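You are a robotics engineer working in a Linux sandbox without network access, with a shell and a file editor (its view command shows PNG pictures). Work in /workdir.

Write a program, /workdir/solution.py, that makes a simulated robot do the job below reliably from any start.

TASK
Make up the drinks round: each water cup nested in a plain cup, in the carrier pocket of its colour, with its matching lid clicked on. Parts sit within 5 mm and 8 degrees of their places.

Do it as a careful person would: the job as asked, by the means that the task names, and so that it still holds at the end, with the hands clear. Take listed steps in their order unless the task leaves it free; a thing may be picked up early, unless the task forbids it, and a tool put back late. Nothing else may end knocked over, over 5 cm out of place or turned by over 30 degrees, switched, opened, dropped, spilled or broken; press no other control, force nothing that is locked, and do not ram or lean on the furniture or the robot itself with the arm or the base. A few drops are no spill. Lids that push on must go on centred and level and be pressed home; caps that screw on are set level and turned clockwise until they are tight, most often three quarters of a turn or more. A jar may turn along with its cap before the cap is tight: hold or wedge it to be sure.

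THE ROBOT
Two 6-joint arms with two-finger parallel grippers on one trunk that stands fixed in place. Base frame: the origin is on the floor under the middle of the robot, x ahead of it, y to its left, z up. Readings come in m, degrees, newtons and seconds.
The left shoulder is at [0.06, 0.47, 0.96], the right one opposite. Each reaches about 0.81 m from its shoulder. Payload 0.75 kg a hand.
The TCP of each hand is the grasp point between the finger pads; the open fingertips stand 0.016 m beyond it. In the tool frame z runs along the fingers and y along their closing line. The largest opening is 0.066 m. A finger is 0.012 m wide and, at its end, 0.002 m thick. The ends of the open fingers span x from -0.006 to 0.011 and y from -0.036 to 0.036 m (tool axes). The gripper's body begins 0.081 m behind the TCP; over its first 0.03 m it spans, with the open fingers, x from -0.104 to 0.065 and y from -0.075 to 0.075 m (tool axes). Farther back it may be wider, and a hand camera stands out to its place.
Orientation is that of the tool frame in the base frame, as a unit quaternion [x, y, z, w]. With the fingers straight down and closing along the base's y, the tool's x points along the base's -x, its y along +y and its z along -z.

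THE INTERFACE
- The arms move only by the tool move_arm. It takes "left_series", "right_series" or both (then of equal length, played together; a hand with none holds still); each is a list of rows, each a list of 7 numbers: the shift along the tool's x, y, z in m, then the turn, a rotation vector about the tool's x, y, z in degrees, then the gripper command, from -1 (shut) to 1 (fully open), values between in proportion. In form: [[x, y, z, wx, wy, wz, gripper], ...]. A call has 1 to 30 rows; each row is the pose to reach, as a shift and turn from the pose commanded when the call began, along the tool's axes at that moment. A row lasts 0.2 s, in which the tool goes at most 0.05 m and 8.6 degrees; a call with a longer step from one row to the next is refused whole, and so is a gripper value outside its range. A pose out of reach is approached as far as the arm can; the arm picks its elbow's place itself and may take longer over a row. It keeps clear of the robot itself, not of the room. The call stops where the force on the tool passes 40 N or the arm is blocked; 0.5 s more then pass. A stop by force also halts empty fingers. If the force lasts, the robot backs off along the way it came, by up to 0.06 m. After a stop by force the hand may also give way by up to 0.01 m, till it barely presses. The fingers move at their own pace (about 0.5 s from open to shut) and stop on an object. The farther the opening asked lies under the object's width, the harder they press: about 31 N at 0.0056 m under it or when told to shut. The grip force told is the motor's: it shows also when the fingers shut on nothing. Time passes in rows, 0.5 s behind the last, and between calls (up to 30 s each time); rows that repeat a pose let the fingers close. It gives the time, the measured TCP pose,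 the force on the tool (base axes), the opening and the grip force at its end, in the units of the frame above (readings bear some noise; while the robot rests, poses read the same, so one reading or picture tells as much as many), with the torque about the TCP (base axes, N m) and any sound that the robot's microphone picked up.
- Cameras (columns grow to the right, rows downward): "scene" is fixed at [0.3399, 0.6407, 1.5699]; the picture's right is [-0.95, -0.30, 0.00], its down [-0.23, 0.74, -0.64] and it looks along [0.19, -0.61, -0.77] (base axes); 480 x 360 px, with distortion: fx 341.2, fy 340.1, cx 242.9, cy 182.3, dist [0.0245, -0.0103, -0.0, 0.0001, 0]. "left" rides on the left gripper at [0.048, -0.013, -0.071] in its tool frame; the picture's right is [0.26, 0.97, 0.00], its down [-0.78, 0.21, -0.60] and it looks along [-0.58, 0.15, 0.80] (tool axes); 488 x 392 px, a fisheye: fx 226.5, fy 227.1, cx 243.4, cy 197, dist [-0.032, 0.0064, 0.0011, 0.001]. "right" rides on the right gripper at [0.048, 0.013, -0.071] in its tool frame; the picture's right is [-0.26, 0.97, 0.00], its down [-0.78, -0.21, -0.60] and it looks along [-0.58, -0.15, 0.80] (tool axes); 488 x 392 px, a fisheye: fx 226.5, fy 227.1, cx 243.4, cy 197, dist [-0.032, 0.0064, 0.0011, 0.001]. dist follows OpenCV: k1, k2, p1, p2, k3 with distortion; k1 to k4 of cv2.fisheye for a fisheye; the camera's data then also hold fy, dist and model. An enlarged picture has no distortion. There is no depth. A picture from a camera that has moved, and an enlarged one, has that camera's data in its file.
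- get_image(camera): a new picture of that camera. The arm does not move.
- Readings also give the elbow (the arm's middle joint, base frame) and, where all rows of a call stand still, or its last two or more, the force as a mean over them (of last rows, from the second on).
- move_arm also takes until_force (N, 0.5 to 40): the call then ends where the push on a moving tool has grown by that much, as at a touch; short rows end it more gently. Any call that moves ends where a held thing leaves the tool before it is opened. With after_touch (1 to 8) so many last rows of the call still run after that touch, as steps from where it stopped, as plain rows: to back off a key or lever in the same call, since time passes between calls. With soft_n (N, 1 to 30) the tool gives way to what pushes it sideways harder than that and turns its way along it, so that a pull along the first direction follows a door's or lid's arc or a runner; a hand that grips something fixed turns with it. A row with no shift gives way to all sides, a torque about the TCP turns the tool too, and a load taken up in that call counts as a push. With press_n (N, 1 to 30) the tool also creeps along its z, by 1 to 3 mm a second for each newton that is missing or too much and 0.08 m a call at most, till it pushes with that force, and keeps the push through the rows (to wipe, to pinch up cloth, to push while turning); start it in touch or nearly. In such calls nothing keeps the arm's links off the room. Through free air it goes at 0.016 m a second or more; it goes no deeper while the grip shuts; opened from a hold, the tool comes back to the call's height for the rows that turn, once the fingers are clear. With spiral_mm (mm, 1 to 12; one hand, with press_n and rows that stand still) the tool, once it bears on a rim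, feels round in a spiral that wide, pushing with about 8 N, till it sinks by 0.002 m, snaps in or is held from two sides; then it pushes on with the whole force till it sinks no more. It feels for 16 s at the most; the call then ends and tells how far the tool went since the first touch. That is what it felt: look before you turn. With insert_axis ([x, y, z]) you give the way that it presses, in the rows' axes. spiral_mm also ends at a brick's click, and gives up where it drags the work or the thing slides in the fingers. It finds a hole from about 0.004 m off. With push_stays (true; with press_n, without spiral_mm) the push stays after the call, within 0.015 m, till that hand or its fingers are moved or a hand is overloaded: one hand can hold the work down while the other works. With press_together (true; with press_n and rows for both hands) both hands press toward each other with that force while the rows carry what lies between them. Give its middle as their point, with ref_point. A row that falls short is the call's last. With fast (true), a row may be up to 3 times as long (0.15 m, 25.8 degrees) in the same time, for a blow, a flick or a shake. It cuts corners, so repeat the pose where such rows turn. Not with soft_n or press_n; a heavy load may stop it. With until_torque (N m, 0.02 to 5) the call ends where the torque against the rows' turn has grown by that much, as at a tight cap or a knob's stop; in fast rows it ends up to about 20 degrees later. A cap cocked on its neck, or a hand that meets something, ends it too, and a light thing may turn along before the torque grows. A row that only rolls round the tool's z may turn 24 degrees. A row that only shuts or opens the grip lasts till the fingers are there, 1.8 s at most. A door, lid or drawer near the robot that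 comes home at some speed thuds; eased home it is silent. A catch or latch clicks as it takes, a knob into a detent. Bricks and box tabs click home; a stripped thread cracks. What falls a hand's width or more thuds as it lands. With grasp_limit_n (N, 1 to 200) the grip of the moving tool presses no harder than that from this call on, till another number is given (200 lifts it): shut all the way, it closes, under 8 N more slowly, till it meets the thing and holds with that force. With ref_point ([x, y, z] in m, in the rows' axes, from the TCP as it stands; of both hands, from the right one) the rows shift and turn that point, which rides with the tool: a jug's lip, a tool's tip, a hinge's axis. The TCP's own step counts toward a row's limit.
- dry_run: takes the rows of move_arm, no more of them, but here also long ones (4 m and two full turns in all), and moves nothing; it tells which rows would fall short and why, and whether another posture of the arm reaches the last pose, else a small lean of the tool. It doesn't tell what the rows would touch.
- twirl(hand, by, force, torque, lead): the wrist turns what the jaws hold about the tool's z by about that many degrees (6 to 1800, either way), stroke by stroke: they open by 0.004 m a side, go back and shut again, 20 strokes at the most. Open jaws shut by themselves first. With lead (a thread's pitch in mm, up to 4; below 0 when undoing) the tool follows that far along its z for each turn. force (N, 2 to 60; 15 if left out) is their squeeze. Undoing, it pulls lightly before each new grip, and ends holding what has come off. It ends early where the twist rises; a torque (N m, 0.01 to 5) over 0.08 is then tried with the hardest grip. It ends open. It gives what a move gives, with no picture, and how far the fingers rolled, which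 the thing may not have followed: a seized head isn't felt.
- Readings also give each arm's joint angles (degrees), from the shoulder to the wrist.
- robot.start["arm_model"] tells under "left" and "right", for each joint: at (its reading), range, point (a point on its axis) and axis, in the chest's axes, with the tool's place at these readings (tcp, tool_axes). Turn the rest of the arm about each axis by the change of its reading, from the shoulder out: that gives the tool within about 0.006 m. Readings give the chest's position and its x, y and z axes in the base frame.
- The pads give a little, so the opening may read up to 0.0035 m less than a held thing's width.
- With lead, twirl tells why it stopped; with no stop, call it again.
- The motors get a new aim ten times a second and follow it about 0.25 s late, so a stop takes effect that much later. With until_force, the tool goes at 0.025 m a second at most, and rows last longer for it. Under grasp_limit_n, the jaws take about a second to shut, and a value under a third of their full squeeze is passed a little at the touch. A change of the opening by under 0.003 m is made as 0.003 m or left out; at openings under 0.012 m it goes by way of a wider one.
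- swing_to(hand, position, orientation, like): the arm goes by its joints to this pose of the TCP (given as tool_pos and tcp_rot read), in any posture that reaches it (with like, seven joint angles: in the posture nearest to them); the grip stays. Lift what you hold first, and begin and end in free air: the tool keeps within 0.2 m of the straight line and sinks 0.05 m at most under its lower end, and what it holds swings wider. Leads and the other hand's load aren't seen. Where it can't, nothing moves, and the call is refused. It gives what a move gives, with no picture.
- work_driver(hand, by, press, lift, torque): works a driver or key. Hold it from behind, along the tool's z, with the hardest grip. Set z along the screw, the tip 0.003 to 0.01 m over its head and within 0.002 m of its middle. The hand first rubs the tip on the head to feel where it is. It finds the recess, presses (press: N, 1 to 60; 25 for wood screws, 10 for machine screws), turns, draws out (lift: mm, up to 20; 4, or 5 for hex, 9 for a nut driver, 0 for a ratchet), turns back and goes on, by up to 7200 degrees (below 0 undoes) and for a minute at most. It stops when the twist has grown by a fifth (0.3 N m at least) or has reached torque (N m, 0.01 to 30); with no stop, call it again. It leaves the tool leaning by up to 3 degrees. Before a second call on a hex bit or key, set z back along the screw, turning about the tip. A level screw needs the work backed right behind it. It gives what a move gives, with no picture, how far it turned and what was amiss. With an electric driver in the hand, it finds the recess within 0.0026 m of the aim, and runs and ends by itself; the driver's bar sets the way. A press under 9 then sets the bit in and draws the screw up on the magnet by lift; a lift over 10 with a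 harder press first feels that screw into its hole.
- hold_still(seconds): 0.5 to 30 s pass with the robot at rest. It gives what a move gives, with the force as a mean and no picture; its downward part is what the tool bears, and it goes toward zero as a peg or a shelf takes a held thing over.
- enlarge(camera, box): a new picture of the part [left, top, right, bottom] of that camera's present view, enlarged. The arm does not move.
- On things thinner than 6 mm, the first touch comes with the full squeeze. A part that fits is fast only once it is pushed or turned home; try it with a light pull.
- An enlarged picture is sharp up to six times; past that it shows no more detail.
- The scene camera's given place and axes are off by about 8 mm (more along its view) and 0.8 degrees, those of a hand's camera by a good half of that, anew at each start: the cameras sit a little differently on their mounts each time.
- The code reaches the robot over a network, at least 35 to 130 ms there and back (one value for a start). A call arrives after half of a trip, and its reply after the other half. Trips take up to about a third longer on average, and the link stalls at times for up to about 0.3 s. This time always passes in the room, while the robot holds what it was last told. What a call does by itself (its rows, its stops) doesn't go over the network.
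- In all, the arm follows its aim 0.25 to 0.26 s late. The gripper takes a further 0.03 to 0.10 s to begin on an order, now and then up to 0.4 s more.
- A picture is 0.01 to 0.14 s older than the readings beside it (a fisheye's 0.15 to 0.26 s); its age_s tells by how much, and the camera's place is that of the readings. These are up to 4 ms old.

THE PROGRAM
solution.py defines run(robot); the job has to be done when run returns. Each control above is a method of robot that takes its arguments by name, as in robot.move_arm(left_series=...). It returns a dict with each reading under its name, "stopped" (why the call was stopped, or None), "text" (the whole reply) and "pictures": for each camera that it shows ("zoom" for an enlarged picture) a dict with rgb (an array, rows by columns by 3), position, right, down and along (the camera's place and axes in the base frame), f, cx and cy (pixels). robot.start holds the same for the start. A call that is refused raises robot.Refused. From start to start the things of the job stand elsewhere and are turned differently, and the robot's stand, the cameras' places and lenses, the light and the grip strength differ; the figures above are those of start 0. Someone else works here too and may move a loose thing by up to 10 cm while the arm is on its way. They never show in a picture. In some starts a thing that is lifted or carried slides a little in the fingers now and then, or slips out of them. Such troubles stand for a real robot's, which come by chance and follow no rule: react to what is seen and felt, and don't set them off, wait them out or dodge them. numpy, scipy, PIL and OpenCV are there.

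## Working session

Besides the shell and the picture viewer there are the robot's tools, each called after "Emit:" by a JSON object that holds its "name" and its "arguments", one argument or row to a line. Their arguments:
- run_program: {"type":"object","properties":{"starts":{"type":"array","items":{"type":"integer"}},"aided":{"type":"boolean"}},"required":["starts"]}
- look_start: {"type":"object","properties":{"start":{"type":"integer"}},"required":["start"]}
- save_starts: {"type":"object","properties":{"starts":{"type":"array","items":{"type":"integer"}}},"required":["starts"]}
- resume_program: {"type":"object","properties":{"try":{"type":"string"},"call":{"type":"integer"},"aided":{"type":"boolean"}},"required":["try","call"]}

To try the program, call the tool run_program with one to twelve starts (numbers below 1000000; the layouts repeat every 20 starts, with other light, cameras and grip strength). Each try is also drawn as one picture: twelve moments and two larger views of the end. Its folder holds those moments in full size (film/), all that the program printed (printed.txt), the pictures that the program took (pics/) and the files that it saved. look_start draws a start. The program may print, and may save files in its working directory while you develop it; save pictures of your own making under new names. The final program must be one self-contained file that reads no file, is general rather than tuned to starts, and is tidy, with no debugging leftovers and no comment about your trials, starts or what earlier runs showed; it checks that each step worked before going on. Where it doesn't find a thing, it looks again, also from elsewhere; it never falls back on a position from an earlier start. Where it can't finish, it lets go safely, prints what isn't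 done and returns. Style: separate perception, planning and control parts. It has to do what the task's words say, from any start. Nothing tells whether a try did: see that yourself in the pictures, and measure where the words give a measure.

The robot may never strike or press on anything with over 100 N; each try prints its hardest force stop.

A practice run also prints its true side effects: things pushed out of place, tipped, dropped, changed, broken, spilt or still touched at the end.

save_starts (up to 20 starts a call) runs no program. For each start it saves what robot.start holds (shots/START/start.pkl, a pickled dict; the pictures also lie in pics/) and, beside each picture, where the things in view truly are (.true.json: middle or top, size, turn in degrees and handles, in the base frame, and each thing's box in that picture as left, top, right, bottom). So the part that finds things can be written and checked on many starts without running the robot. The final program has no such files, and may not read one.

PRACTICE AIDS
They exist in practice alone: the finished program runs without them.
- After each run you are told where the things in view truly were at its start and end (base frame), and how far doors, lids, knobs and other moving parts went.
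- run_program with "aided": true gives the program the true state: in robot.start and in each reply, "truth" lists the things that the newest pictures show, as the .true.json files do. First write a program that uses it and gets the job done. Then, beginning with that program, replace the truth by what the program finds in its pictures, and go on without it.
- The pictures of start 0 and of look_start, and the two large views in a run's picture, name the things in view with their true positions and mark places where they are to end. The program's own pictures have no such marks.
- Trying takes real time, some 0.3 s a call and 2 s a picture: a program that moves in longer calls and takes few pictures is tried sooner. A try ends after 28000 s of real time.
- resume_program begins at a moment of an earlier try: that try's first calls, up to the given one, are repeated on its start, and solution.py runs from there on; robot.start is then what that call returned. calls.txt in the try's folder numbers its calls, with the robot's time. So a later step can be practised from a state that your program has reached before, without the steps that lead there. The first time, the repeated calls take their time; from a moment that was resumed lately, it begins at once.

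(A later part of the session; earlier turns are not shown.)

```bash
cd /workdir; cat src/50_job.py
```

```text
# ======================================================================================
# The job: one transfer after another, each checked before the next begins
# ======================================================================================

# Places at which the carrier is looked for, and places around it at which the parts are.
FIRST_VIEWS = ((0.52, 0.02), (0.50, 0.12), (0.50, -0.1), (0.44, 0.0), (0.60, 0.0), (0.4, 0.15),
               (0.4, -0.15), (0.6, 0.15), (0.6, -0.15))
SURVEY = np.array([(-0.06, -0.28), (-0.15, -0.1), (-0.15, 0.1), (-0.06, 0.28), (-0.14, 0.36),
                   (0.04, 0.18), (0.04, -0.18), (-0.14, -0.36), (0.04, -0.38), (0.0, 0.0),
                   (-0.2, 0.0), (0.04, 0.38)])
AROUND = np.array([(0.0, 0.0), (-0.07, 0.07), (-0.07, -0.07), (0.07, 0.0)])
# Tolerances across, in height and in lean.
ROUGH = np.array([0.0015, 0.004, 1.5 * DEG])
CLOSE = np.array([0.0012, 0.002, 1.5 * DEG])
EXACT = np.array([0.0008, 0.0015, 1.2 * DEG])
PRESS_FORCES = (2, 5, 8, 11, 14, 18, 22)
MOST_STEPS, MOST_FAILURES = 100, 9  # in all, and for one part


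class Job:
    def __init__(self, robot):
        self.troubles = (Setback, robot.Refused)
        self.scene = Scene({hand: Chain(robot.start, hand) for hand in HANDS})
        self.arms = {hand: Arm(robot, hand, self.scene.bodies[hand]) for hand in HANDS}
        self.out = set(HANDS)  # the hands that are not parked
        self.pick = None  # the transfer under way
        self.unfound = []  # the parts that the last survey left missing
        self.failures = np.zeros((len(CORNERS), len(LAYERS) + 1), int)  # by pocket and layer

    @property
    def holder(self):
        return next((arm for arm in self.arms.values() if arm.held), None)

    @property
    def missing(self):
        return self.scene.missing([self.holder.held] if self.holder else [])

    # ---- looking

    def look(self, arm):
        view = arm.view()
        self.scene.begin(view)
        view.aim()
        if arm.held:
            self.check_hold(arm, view)
        self.scene.observe(view)

    def check_hold(self, arm, view):
        """Measure how the part lies in the fingers."""
        thing = arm.held
        spread = np.r_[[0.003] * 3, 4 * DEG, 4 * DEG, 0.01 * DEG]
        starts = np.outer([0, -0.007, -0.014], UP)
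        if not (arm.gripping and seek_thing(view.picture, thing, spread, self.scene.stacked, starts)):
            raise Setback(f"the {thing} is not in the fingers as it should be")
        arm.grip = thing.pose.inverse() @ view.tool

    def sight(self, arm, mark):
        """Take a picture, and make sure that the thing `mark` is still where the map has it."""
        self.look(arm)
        if mark is None:
            return
        if mark not in self.scene.located:
            raise Setback(f"the {mark} has moved")
        if mark.match is not None and mark.match < DOUBTFUL:
            self.scene.forget(mark)
            raise Setback(f"the {mark} does not show where it should")

    def look_at(self, hand, place):
        arm = self.use(hand)
        arm.grip = Pose([0, 0, 0])
        arm.travel(viewpoint(arm.chain, place))
        self.look(arm)

    def find_carrier(self):
        """Line both cameras up by the carrier.  Returns whether that has been done."""
        for hand, body in self.scene.bodies.items():
            for place in FIRST_VIEWS:
                if not body.aligned:
                    self.look_at(hand, place)
        return all(body.aligned for body in self.scene.bodies.values())

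    def survey(self, shift=(0, 0)):
        """Look about till every part is on the map, first where parts were last seen."""
        scene = self.scene
        free = [arm for arm in self.arms.values() if not arm.held]
        places = [place[:2] + offset for offset in AROUND for place in scene.vacated[-3:]]
        for place in [*places, *(scene.carrier.pose.p[:2] + SURVEY + shift)]:
            if self.missing:
                arm = min(free, key=lambda arm: np.linalg.norm(arm.chain.shoulder[:2] - place))
                self.look_at(arm.hand, place)
        scene.vacated, self.unfound = [], self.missing

    # ---- moving

    def use(self, hand):
        """Clear the way for one arm."""
        for other in self.out - {hand}:
            self.park(self.arms[other])
        self.out.add(hand)
        return self.arms[hand]

    def park(self, arm):
        if arm.held:
            tilt = math.acos(-arm.grip.R[2, 2])
        else:
            arm.grip, tilt = Pose([0, 0, 0]), 10 * DEG
        arm.travel(parking(arm.chain, tilt) @ arm.grip.inverse())
        self.out.discard(arm.hand)

    def hover(self, arm, goal):
        """Go over everything else to the place above `goal`."""
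        arm.travel(Pose([*goal.p[:2], carrying_height(self.scene)], goal.R))

    def steer(self, arm, mark, goal, height, tolerance):
        """Bring the frame to `height` over `goal()`, which goes by the thing `mark`, and see
        that it is there."""
        for _ in range(4):
            aim = goal().shifted(height * UP)
            arm.settle(aim, tolerance)
            self.sight(arm, mark)
            seen = goal().shifted(height * UP)
            if np.linalg.norm(seen.p - aim.p) > 0.012:
                raise Setback(f"the {mark} has moved")
            if (arm.miss(seen) < 1.3 * tolerance).all():
                return
        if (arm.miss(seen) > 2.5 * tolerance).any():
            raise Setback(f"the {arm.hand} hand does not come to rest over the {mark or 'tray'}")

    # ---- one transfer

    def take(self, pick):
        arm, thing, scene = self.use(pick.hand), pick.thing, self.scene
        arm.grip, arm.fingers, yaw = pick.grip, open_width(thing), thing.pose.yaw

        def goal():
            return Pose(thing.pose.p).spun(yaw)

        self.hover(arm, goal())
        scene.allow_slide(thing, 0.002)
        self.sight(arm, thing)
        if not Planner(scene, thing, pick.pocket).allows(pick.hand, thing.pose.inverse() @ goal() @ pick.grip):
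            raise Setback(f"the {thing} cannot be taken as planned")
        self.steer(arm, thing, goal, 0.024, ROUGH)
        self.steer(arm, thing, goal, 0, CLOSE)
        arm.set_fingers(*closing(thing))
        if not arm.gripping:
            scene.forget(thing)
            raise Setback(f"the fingers have missed the {thing}")
        pick.origin = goal()
        arm.grip = thing.pose.inverse() @ arm.body.tool(arm.q)[0]
        arm.held, thing.pinch = thing, arm.grip.R[:, 1]
        thing.squeeze = max(0, 1 - (arm.opening + PAD_GIVE) / thing.width)
        scene.remove(thing)
        arm.rise(carrying_height(scene))
        self.look(arm)

    def deliver(self, pick):
        arm, thing, scene = self.use(pick.hand), pick.thing, self.scene
        placing = Planner(scene, thing, pick.pocket).placing(arm.hand, arm.grip)
        if placing is None:
            self.put_back(pick)
            raise Setback(f"the {thing} cannot be delivered as it is held")
        if placing.spot:
            self.set_down(arm, placing.spot.spun(placing.spin))
            return
        stack = scene.stacks[pick.pocket]
        layer, mark = len(stack), stack[-1] if stack else scene.carrier

        def goal():
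            if len(stack) != layer:
                raise Setback(f"the {mark} does not sit in its place")
            return scene.seat(pick.pocket, layer).spun(placing.spin)

        self.hover(arm, goal())
        scene.allow_slide(scene.carrier, 0.002)
        self.sight(arm, mark)
        if thing.kind == "cup":
            self.nest(arm, mark, goal)
        else:
            self.press(arm, mark, goal)
        self.let_go(arm, goal(), stack)
        if thing not in stack:
            raise Setback(f"the {thing} does not sit in its place")

    def nest(self, arm, mark, goal):
        """Lower the held cup into the pocket or the cup `mark`."""
        self.steer(arm, mark, goal, mark.top[2] - goal().p[2] + 0.008, ROUGH)
        down = goal().shifted(release_height(arm.held) * UP)
        arm.settle(down, CLOSE * [1.5, 1, 1])
        if (arm.miss(down) > 3 * CLOSE * [1.5, 1, 1]).any():
            raise Setback(f"the {arm.held} does not go into the {mark}")

    def press(self, arm, mark, goal):
        """Centre the held lid on the cup `mark`, and press harder and harder till it clicks."""
        clicks = arm.clicks
        for count in (4, 5, 5, len(PRESS_FORCES)):
            self.steer(arm, mark, goal, 0.009, CLOSE)
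            arm.settle(goal().shifted(0.0052 * UP), EXACT)
            centred = arm.q
            for force in PRESS_FORCES[:count]:
                arm.push(centred, force)
                if arm.clicks > clicks:
                    arm.held.clicked = True
                    return
        raise Setback(f"the {arm.held} does not click")

    def set_down(self, arm, spot):
        """Stand the held part on the tray, from where it can be taken by another grip."""
        self.hover(arm, spot)
        self.steer(arm, None, lambda: spot, 0.012, 2 * ROUGH)
        arm.settle(spot, ROUGH * [2, 0.4, 1])
        self.let_go(arm, spot)

    def put_back(self, pick):
        """Stand the held part where it was taken from."""
        arm = self.use(pick.hand)
        self.hover(arm, pick.origin)
        arm.reach(pick.origin)
        self.let_go(arm, pick.origin)

    def let_go(self, arm, pose, stack=None):
        thing, scene = arm.held, self.scene
        arm.held, thing.pose, thing.pinch = None, pose, np.zeros(3)
        scene.add(thing, scene.ON_TRAY if pose.p[2] < TRAY_Z + 0.002 else scene.IN_CARRIER)
        if stack is not None:
            stack.append(thing)
        arm.set_fingers(open_width(thing))
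        arm.rise(carrying_height(scene))
        self.look(arm)

    # ---- the whole round

    def open_pockets(self):
        """The pockets that are to be filled next: one layer is finished before the next is begun."""
        layers = {pocket: len(stack) for pocket, stack in enumerate(self.scene.stacks)
                  if len(stack) in LAYERS and self.failures[pocket].max() < MOST_FAILURES}
        return [pocket for pocket in layers if layers[pocket] == min(layers.values())]

    def step(self):
        """Do the next thing that is to be done.  Returns False when there is none."""
        if not self.find_carrier():
            return False
        if self.missing not in ([], self.unfound):
            self.survey()
        if "carrier" in self.missing:
            self.survey((0.04, 0.05))
            return "carrier" not in self.missing
        if self.holder:
            self.deliver(self.pick)
            self.pick = None
            return True
        pockets = self.open_pockets()
        self.pick = next_pick(self.scene, pockets)
        if self.pick:
            self.take(self.pick)
        elif pockets:
            self.failures[pockets] += MOST_FAILURES // 3
            self.survey(0.05 * ring(3)[self.failures[pockets].max() // 3 % 3, :2])
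        return bool(pockets)

    def recover(self):
        """After a setback, bring the hands clear, with nothing in them that is not held well."""
        pick, scene = self.pick, self.scene
        for hand in sorted(self.out):
            arm = self.arms[hand]
            if arm.held and not arm.gripping:
                scene.vacated.append(arm.frame.p)
                arm.held = None
            if pick and not arm.held and arm.fingers < open_width(pick.thing) - 0.01:
                arm.set_fingers(open_width(pick.thing))
            arm.rise(carrying_height(scene))
        if pick:
            layer = len(scene.stacks[pick.pocket])
            self.failures[pick.pocket, layer] += 1
            if self.holder and (self.failures[pick.pocket, layer] % 3 == 0
                                or str(pick.thing) != str(scene.next_part(pick.pocket))):
                self.put_back(pick)

    def attempt(self, action, *arguments):
        """Run an action.  Returns its result, or the trouble that ended it."""
        try:
            return action(*arguments)
        except self.troubles as trouble:
            print(f"Setback: {trouble}")
            return trouble

    def carry_out(self):
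        outcome = True
        for _ in range(MOST_STEPS):
            outcome = self.attempt(self.recover if isinstance(outcome, Exception) else self.step)
            if outcome is False:
                break
        self.withdraw()
        self.report()

    def withdraw(self):
        """Leave nothing in the hands, and take them away from the work."""
        for _ in range(3):
            self.pick = self.pick if self.holder else None
            if self.holder:
                self.attempt(self.put_back, self.pick)
            outcomes = [self.attempt(self.recover)]
            outcomes += [self.attempt(self.park, self.arms[hand]) for hand in sorted(self.out)]
            if not self.holder and not any(outcomes):
                return

    def report(self):
        scene = self.scene
        if "carrier" in self.missing:
            print("Not done: the carrier was not found.")
            return
        undone = [f"the {part_of_stack(colour, layer)} of the {colour} pocket"
                  for colour, stack in zip(scene.carrier.colour, scene.stacks) for layer in LAYERS
                  if layer >= len(stack)]
        print(f"Not done: {', '.join(undone)}." if undone else "The round is made up.")


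def run(robot):
    Job(robot).carry_out()
```

```bash
cd /workdir; cat src/00_geometry.py src/40_control.py
```

```text
"""Make up the drinks round: plain cups into the carrier, water cups into them, lids on top.

The arms' readings are too coarse for this, so every grasp and placement is steered by the hand
cameras.  Lengths are in metres and angles in radians, in the robot's base frame.
"""
import math
from dataclasses import dataclass

import cv2
import numpy as np
from scipy.spatial import ConvexHull
from scipy.spatial.transform import Rotation

# ======================================================================================
# Geometry: poses, the parts' and the hand's dimensions, the arm's kinematics
# ======================================================================================

DEG = math.pi / 180
UP = np.array([0.0, 0.0, 1.0])
HANDS = ("left", "right")
COLOURS = ("red", "green", "blue", "yellow")

TRAY_Z = 0.755
CUP_HEIGHT, CUP_FOOT, CUP_MOUTH = 0.062, 0.0223, 0.030  # radii of the wall, low and high
RIM_RADIUS, RIM_BEAD = 0.0296, 0.0009
LID_HEIGHT, LID_RADIUS, BOSS_RADIUS, SIP_RADIUS = 0.017, 0.0326, 0.0243, 0.0175
SKIRT_HEIGHT, FLANGE_HEIGHT, FLANGE_RADIUS = 0.0031, 0.006, 0.0307
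CARRIER_HEIGHT, CARRIER_HALF = 0.032, 0.094
POCKET_OFFSET, POCKET_RADIUS, DOT_OFFSET, DOT_RADIUS = 0.046, 0.029, 0.080, 0.009
CORNERS = np.array([[1.0, 1, 0], [-1, 1, 0], [-1, -1, 0], [1, -1, 0]])
# Height of each layer's foot over what it sits in: plain cup, water cup, lid.
LAYERS, SEAT_HEIGHTS = (0, 1, 2), (0.004, 0.013, 0.058)

OPENING, PAD_GIVE = 0.066, 0.002  # a held part is that much wider than the opening reads
# Corners of a finger in the tool frame, with y counted outward from its tip.
TIP_FRONT, TIP_BACK = np.array([0.0111, 0.0, 0.0150]), np.array([0.0001, -0.0002, 0.0147])
FINGER_HEEL, FINGER_KNEE = np.array([-0.0229, 0.0061, -0.05]), np.array([0.0195, 0.0184, -0.03])
FINGER_ROOT = np.array([[0.022, 0.018, -0.03], [0.028, 0.03, -0.037], [0.028, 0.044, -0.05],
                        [0.02, 0.044, -0.075], [-0.03, 0.006, -0.075], [-0.03, 0.04, -0.075]])


def unit(v):
    return v / np.maximum(np.linalg.norm(v, axis=-1, keepdims=True), 1e-12)


def wrap(angle):
    return (angle + math.pi) % (2 * math.pi) - math.pi


def bearing(v):
    return math.atan2(v[1], v[0])


def turn(vector):
    """The rotation matrix of a rotation vector."""
    return cv2.Rodrigues(np.array(vector, float))[0]


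def turned(x, y, angle):
    return x * np.cos(angle) - y * np.sin(angle), x * np.sin(angle) + y * np.cos(angle)


def ring(count):
    angles = np.arange(count) * 2 * math.pi / count
    return np.stack([np.cos(angles), np.sin(angles), 0 * angles], 1)


def tool_axes(azimuth, tilt):
    """Fingers leaning from straight down toward `azimuth`, and closing along a level line."""
    return turn(UP * azimuth) @ turn([0, -tilt, 0]) @ np.diag([-1.0, 1.0, -1.0])


def on_finger(points, side, opening):
    return (points + [0, opening / 2, 0]) * [1, side, 1]


class Pose:
    """A place `p` and axes `R`.  Twists are a shift, then a turn about `p`, in the outer axes."""

    def __init__(self, p, R=None):
        self.p = np.array(p, float)
        self.R = np.eye(3) if R is None else R

    def __matmul__(self, other):
        if isinstance(other, Pose):
            return Pose(self @ other.p, self.R @ other.R)
        return np.asarray(other) @ self.R.T + self.p

    def inverse(self):
        return Pose(-self.p @ self.R, self.R.T)

    def shifted(self, shift):
        return Pose(self.p + shift, self.R)

    def moved(self, twist):
        return Pose(self.p + twist[:3], turn(twist[3:]) @ self.R)

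    def twist_to(self, other):
        return np.r_[other.p - self.p, Rotation.from_matrix(other.R @ self.R.T).as_rotvec()]

    def spun(self, angle):
        """The pose turned about its own z axis."""
        return Pose(self.p, self.R @ turn(UP * angle))

    @property
    def yaw(self):
        return bearing(self.R[:, 0])

    @property
    def lean(self):
        """The angle of the z axis from upright."""
        return math.acos(min(1.0, self.R[2, 2]))


def standing(place, yaw=0.0):
    """An upright pose on the tray."""
    return Pose([place[0], place[1], TRAY_Z]).spun(yaw)


class Chain:
    """Kinematics of one arm: waist, shoulder, elbow, forearm roll, wrist bend, tool roll."""

    def __init__(self, start, hand):
        model = start["arm_model"][hand]
        chest = Pose(start["chest position"], np.array(start["chest axes"]).T)
        self.used = [j for j, (low, high) in enumerate(model["range"]) if high > low]
        self.rest = np.radians(model["at"])[self.used]
        self.limits = np.radians(model["range"])[self.used]
        self.points = chest @ np.array(model["point"])[self.used]
        self.axes = unit(np.array(model["axis"])[self.used] @ chest.R.T)
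        axes = Rotation.from_matrix(chest.R @ np.array(model["tool_axes"]).T).as_matrix()
        self.tool = Pose(chest @ model["tcp"], axes)
        self.shoulder, elbow, wrist = self.points[[1, 2, 4]]
        self.upper_arm = np.linalg.norm(elbow - self.shoulder)
        self.forearm = np.linalg.norm(wrist - elbow)
        self.hand_length = np.linalg.norm(self.tool.p - wrist)
        across = self.axes[1] * np.sign(np.cross(UP, wrist - self.shoulder) @ self.axes[1])
        senses = [UP, across, across, wrist - elbow, across, self.tool.R[:, 2]]
        self.signs = np.sign((self.axes * senses).sum(1))
        self.zeros = self.rest - self.signs * self.bends(self.tool.p, self.tool.R)

    def forward(self, q):
        """The tool's pose, its Jacobian and the places of the joints."""
        link, axes, points = Pose([0, 0, 0]), [], []
        for axis, point, angle in zip(self.axes, self.points, q - self.rest):
            axes.append(link.R @ axis)
            points.append(link @ point)
            R = turn(axis * angle)
            link = link @ Pose(point - R @ point, R)
        tool, axes, points = link @ self.tool, np.array(axes), np.array(points)
        return tool, np.vstack([np.cross(axes, tool.p - points).T, axes.T]), points

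    def bends(self, places, axes):
        """For many tool poses at once, each joint's angle from the arm standing straight up,
        with the elbow on top; NaN where a pose is out of reach."""
        x, y, z = np.moveaxis(places - self.hand_length * axes[..., 2] - self.shoulder, -1, 0)
        upper, fore, waist = self.upper_arm, self.forearm, np.arctan2(y, x)
        cosine = (x * x + y * y + z * z - upper ** 2 - fore ** 2) / (2 * upper * fore)
        elbow = np.arccos(np.where(np.abs(cosine) < 1, cosine, np.nan))
        shoulder = (np.arctan2(np.hypot(x, y), z)
                    - np.arctan2(fore * np.sin(elbow), upper + fore * np.cos(elbow)))
        x, y, z = np.moveaxis(axes, (-2, -1), (0, 1))
        x, y = turned(x, y, -waist)
        z, x = turned(z, x, -shoulder - elbow)
        roll = wrap(2 * np.arctan2(y[2], x[2])) / 2
        x, y = turned(x, y, -roll)
        return np.stack([waist, shoulder, elbow, roll,
                         np.arctan2(x[2], z[2]), np.arctan2(y[0], y[1])], -1)

    def joints_for(self, bends):
        return self.zeros + self.signs * bends

    def joints_at(self, pose, near):
        """The joint angles for `pose` that lie closest to `near`."""
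        weight = np.r_[[1 / 0.0001] * 3, [1 / (0.06 * DEG)] * 3]
        q, pull = near.copy(), np.eye(6) / (0.5 * DEG)
        for _ in range(4):
            tool, jacobian, _ = self.forward(q)
            rows = np.vstack([jacobian * weight[:, None], pull])
            q += np.linalg.lstsq(rows, np.r_[tool.twist_to(pose) * weight, pull @ (near - q)],
                                 rcond=None)[0]
        return q


class Thing:
    """A cup, a lid or the carrier.  Its frame stands at the middle of its foot; a lid's x axis
    points at its sip hole.  A plain cup is "white"; the carrier has a colour for each pocket."""

    def __init__(self, kind, colour, pose):
        self.kind, self.colour, self.pose = kind, colour, pose
        self.pinch, self.squeeze = np.zeros(3), 0.0  # along which line, and by what share, it gives
        self.slot = None  # where its six numbers lie in the scene's state
        self.match = None  # the share of its outline that the newest picture confirmed
        self.clicked = False  # whether a lid was heard to go home

    def __str__(self):
        if self.kind == "cup":
            return "plain cup" if self.colour == "white" else f"{self.colour} water cup"
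        return "carrier" if self.kind == "carrier" else f"{self.colour} lid"

    @property
    def height(self):
        return {"cup": CUP_HEIGHT, "lid": LID_HEIGHT, "carrier": CARRIER_HEIGHT}[self.kind]

    @property
    def width(self):
        """The size of a part where the fingers take it."""
        return 2 * (RIM_RADIUS + RIM_BEAD if self.kind == "cup" else BOSS_RADIUS)

    @property
    def shape(self):
        return np.eye(3) - self.squeeze * np.outer(self.pinch, self.pinch)

    def local(self, points):
        return (self.pose.inverse() @ points) @ np.linalg.inv(self.shape)

    @property
    def top(self):
        return self.pose @ (UP * self.height)


def part_of_stack(colour, layer, pose=None):
    """The part that belongs in that layer of the pocket with that colour."""
    return Thing("lid" if layer == 2 else "cup", colour if layer else "white", pose)


# ======================================================================================
# Control: moving a soft arm to true poses, and working its fingers and camera
# ======================================================================================

ROW_TIME, ROW_SHIFT, ROW_TURN, MOST_ROWS = 0.2, 0.048, 8.3 * DEG, 30
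FREE_SPEED, LOADED_SPEED, FINE_SPEED = 0.2, 0.13, 0.04
STIFFNESS = np.array([0.75, 4.0, 3.5, 0.6, 1.5, 0.4]) / DEG  # of the joints, in N m per radian


class Setback(Exception):
    """A step did not work out, and the job has to go on from a fresh look."""


def tool_reading(reply, hand):
    return Pose(reply[f"{hand}_tool_pos"], Rotation.from_quat(reply[f"{hand}_tcp_rot"]).as_matrix())


class Arm:
    """One arm.  It steers the frame of the part that it holds, or is about to take."""

    def __init__(self, robot, hand, body):
        self.robot, self.hand, self.body, self.chain = robot, hand, body, body.chain
        self.grip = Pose([0, 0, 0])  # the tool in the steered frame
        self.held = None
        self.clicks = 0  # how many it has heard
        self.fingers = OPENING  # the opening asked for
        self.command = tool_reading(robot.start, hand)  # the pose last asked for
        self.in_step = False  # whether that pose is known exactly
        self.lag_errors = np.zeros((2, 6))
        self.read(robot.start)

    def read(self, reply):
        self.reply, self.opening = reply, reply[f"{self.hand}_opening"]
        angles = np.radians(reply[f"{self.hand}_joint angles"])[self.chain.used]
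        self.q = self.chain.joints_at(tool_reading(reply, self.hand), angles)
        self.listen(reply)

    def listen(self, reply):
        self.clicks += any(sound in str(reply.get("heard")) for sound in ("snap", "click"))

    @property
    def gripping(self):
        return self.opening > self.fingers + 0.002

    # ---- where the arm is, and where its joints have to go

    def frame_at(self, q):
        return self.body.tool(q)[0] @ self.grip.inverse()

    @property
    def frame(self):
        return self.frame_at(self.q)

    def posture(self, goal, near, yaw_slack=2 * DEG):
        """Joint angles near `near` that put the frame at `goal`, giving way only in its yaw."""
        weight = 1 / np.r_[[0.0001] * 3, 0.05 * DEG, 0.05 * DEG, yaw_slack]
        q, pull = near.copy(), np.diag(1 / (np.array([30, 30, 30, 8, 30, 30]) * DEG))
        for _ in range(12):
            tool, by_errors = self.body.tool(q)
            frame, jacobian = tool @ self.grip.inverse(), by_errors[:, :6]
            jacobian[:3] += np.cross(jacobian[3:].T, frame.p - tool.p).T
            step = np.linalg.lstsq(np.vstack([jacobian * weight[:, None], pull]),
                                   np.r_[frame.twist_to(goal) * weight, pull @ (near - q)], rcond=None)[0]
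            largest = np.abs(step).max()
            q += step * min(1, 8 * DEG / max(largest, 1e-9))
            q[2] = max(q[2], self.chain.zeros[2] + 8 * DEG)
            if largest < 0.02 * DEG:
                break
        return q

    def path_to(self, end, speed):
        """Postures, one for each row, that ease the frame round the shoulder to the posture `end`."""
        first, last = self.frame, self.frame_at(end)
        offsets = np.array([first.p, last.p]) - self.chain.shoulder
        polar = np.array([[math.hypot(x, y), math.atan2(y, x), z] for x, y, z in offsets])
        count = math.ceil(max(np.linalg.norm(last.p - first.p) / (speed * ROW_TIME),
                              np.abs(end - self.q).max() / (6 * DEG), 1e-3))
        ramp = min(count, 3)
        shares = np.convolve(np.ones(count), np.ones(ramp)).cumsum() / (count * ramp)
        path = []
        for share in shares[:-1]:
            radius, angle, height = polar[0] + share * (polar[1] - polar[0])
            guess = self.q + share * (end - self.q)
            axes = self.frame_at(guess).R
            if self.held:
                upright = first.R[:, 2] + share * (last.R[:, 2] - first.R[:, 2])
                axes = turn(np.cross(axes[:, 2], upright)) @ axes
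            place = self.chain.shoulder + [radius * math.cos(angle), radius * math.sin(angle), height]
            path.append(self.posture(Pose(place, axes), guess, 90 * DEG))
        return path + [end]

    def lag(self, q, senses):
        """How far from its command friction and weight leave each joint, after it has turned
        forward (1) or back (-1).  A command half way between the two (0) holds it still."""
        tool, _, joints = self.chain.forward(q)
        levers = np.linalg.norm((np.array([joints[2], joints[4], tool.p]) - self.chain.shoulder)[:, :2], axis=1)
        load = levers @ [0.4, 0.4, 0.2]
        forward, back = self.lag_errors + DEG * np.array([
            [-0.2, 1.37 * load - 0.24, 0.03, -0.25, -0.3, -0.25],
            [0.2, 4.8 * load + 0.59, 0.93, 0.25, 0.25, 0.25]])
        return (forward + back + senses * (forward - back)) / 2

    # ---- moving

    def resync(self):
        """Make the robot's command known, by asking for the pose at which the tool is."""
        tool = self.chain.forward(self.q)[0]
        self.read(self.robot.swing_to(
            hand=self.hand, position=tool.p.tolist(),
            orientation=Rotation.from_matrix(tool.R).as_quat().tolist(),
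            like=list(self.reply[f"{self.hand}_joint angles"])))
        self.command, self.in_step = tool, True

    def send(self, poses, **options):
        """Command these poses in turn, with rows put in where a step would be too long."""
        steps = [self.command]
        for pose in poses:
            before, twist = steps[-1], steps[-1].twist_to(pose)
            count = 1 + int(max(np.linalg.norm(twist[:3]) / ROW_SHIFT, np.linalg.norm(twist[3:]) / ROW_TURN))
            steps += [before.moved(twist * (k + 1) / count) for k in range(count)]
        steps.pop(0)
        while steps:
            rows, origin = [], self.command
            while steps and len(rows) < MOST_ROWS and (not rows or np.linalg.norm(rows[-1][3:6]) < 150):
                self.command = steps.pop(0)
                twist = origin.twist_to(self.command)
                rows.append(np.r_[twist[:3] @ origin.R, twist[3:] @ origin.R / DEG,
                                  2 * self.fingers / OPENING - 1].tolist())
            self.read(self.robot.move_arm(**{f"{self.hand}_series": rows}, **options))
            trouble = self.reply["stopped"] or next((key for key in self.reply if "out of reach" in key), None)
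            if trouble:
                self.command, self.in_step = tool_reading(self.reply, self.hand), False
                raise Setback(f"the {self.hand} arm was stopped: {trouble}")

    def follow(self, path):
        """Take the joints through the postures of `path`, leading each by its lag."""
        track = np.array([self.q, *path])
        senses, mark, turning = np.zeros((len(path), 6)), self.q.copy(), np.zeros(6)
        for k, q in enumerate(path):
            moved = np.abs(q - mark) > 0.06 * DEG
            turning[moved], mark[moved] = np.sign(q - mark)[moved], q[moved]
            senses[k] = turning
        # The first row only takes up the slack, and the last two let the arm come to rest.
        commands = [q - self.lag(q, sense) for q, sense in zip(track, [senses[min(1, len(path) - 1)], *senses])]
        self.send([self.chain.forward(q)[0] for q in commands + commands[-1:] * 2])
        miss = np.clip(self.q - path[-1], -0.5 * DEG, 0.5 * DEG) * self.in_step
        rolls = math.sin(self.q[4]) ** 2  # with a straight wrist, the two rolls stand in for each other
        self.lag_errors += 0.35 * miss * [1, 1, 1, rolls, 1, rolls] * [turning > 0, turning < 0]

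    def travel(self, goal):
        """Go a long way, through free air."""
        if not self.in_step:
            self.resync()
        tool = goal @ self.grip
        near = self.chain.joints_for(self.chain.bends(tool.p, tool.R))
        if np.isnan(near).any():
            raise Setback(f"the {self.hand} arm cannot reach that far")
        self.follow(self.path_to(self.posture(goal, near), LOADED_SPEED if self.held else FREE_SPEED))

    def reach(self, goal, speed=FINE_SPEED):
        """Go a short way, in a straight line."""
        self.follow(self.path_to(self.posture(goal, self.q), speed))

    def miss(self, goal):
        """How far the frame is from `goal`: across, in height, and in lean."""
        twist = self.frame.twist_to(goal)
        return np.array([np.linalg.norm(twist[:2]), abs(twist[2]), np.linalg.norm(twist[3:5])])

    def settle(self, goal, tolerance):
        """Go to `goal`, and correct by the joints' readings till the frame is that near it."""
        for attempt in range(5):
            before = self.frame.p
            self.reach(goal)
            if (self.miss(goal) < tolerance).all():
                return
            short, gone = (np.linalg.norm(self.frame.p - place) for place in (goal.p, before))
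            if attempt and short > 0.006 and gone < 0.001:
                raise Setback(f"something is in the way of the {self.hand} hand")

    def rise(self, height):
        frame = self.frame
        if frame.p[2] < height - 0.005:
            self.reach(Pose([*frame.p[:2], height], frame.R), LOADED_SPEED / 2)

    def push(self, q, force):
        """Press straight down at the frame, by commanding the soft joints beyond the posture `q`."""
        lever = self.frame_at(q).p - self.body.tool(q)[0].p
        torques = -force * np.r_[UP, np.cross(lever, UP)] @ self.chain.forward(q)[1]
        command = q - self.lag(q, np.array([0, 1, 0, 0, 0, 0])) + torques / STIFFNESS
        pose = self.chain.forward(command)[0]
        self.send([self.command.moved(self.command.twist_to(pose) / 2)] + [pose] * 3)

    def set_fingers(self, opening, force=10.0):
        """Open or shut the fingers, with the joints held still."""
        self.fingers = opening
        still = self.chain.forward(self.q - self.lag(self.q, 0))[0]
        self.send([still] * (12 if force < 8 else 8), grasp_limit_n=force)

    # ---- seeing

    def view(self):
        """A new picture, with the camera and what the hand holds placed as they are believed to be."""
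        reply = self.robot.get_image(camera=self.hand)
        self.listen(reply)
        picture = Picture(reply["pictures"][self.hand])
        if self.body.mount is None:
            nominal = tool_reading(self.reply, self.hand).inverse() @ picture.pose
            mount, match = fit_mount(picture, nominal, self.opening)
            if match < CERTAIN:
                raise Setback(f"the {self.hand} fingers do not show clearly")
            self.body.mount = mount
        view = View(picture, self.body, self.q, [])
        view.aim()
        picture.mask_fingers(view.tool, self.opening)
        if self.held:
            self.held.pose = self.frame
            view.held.append(self.held)
        return view
```

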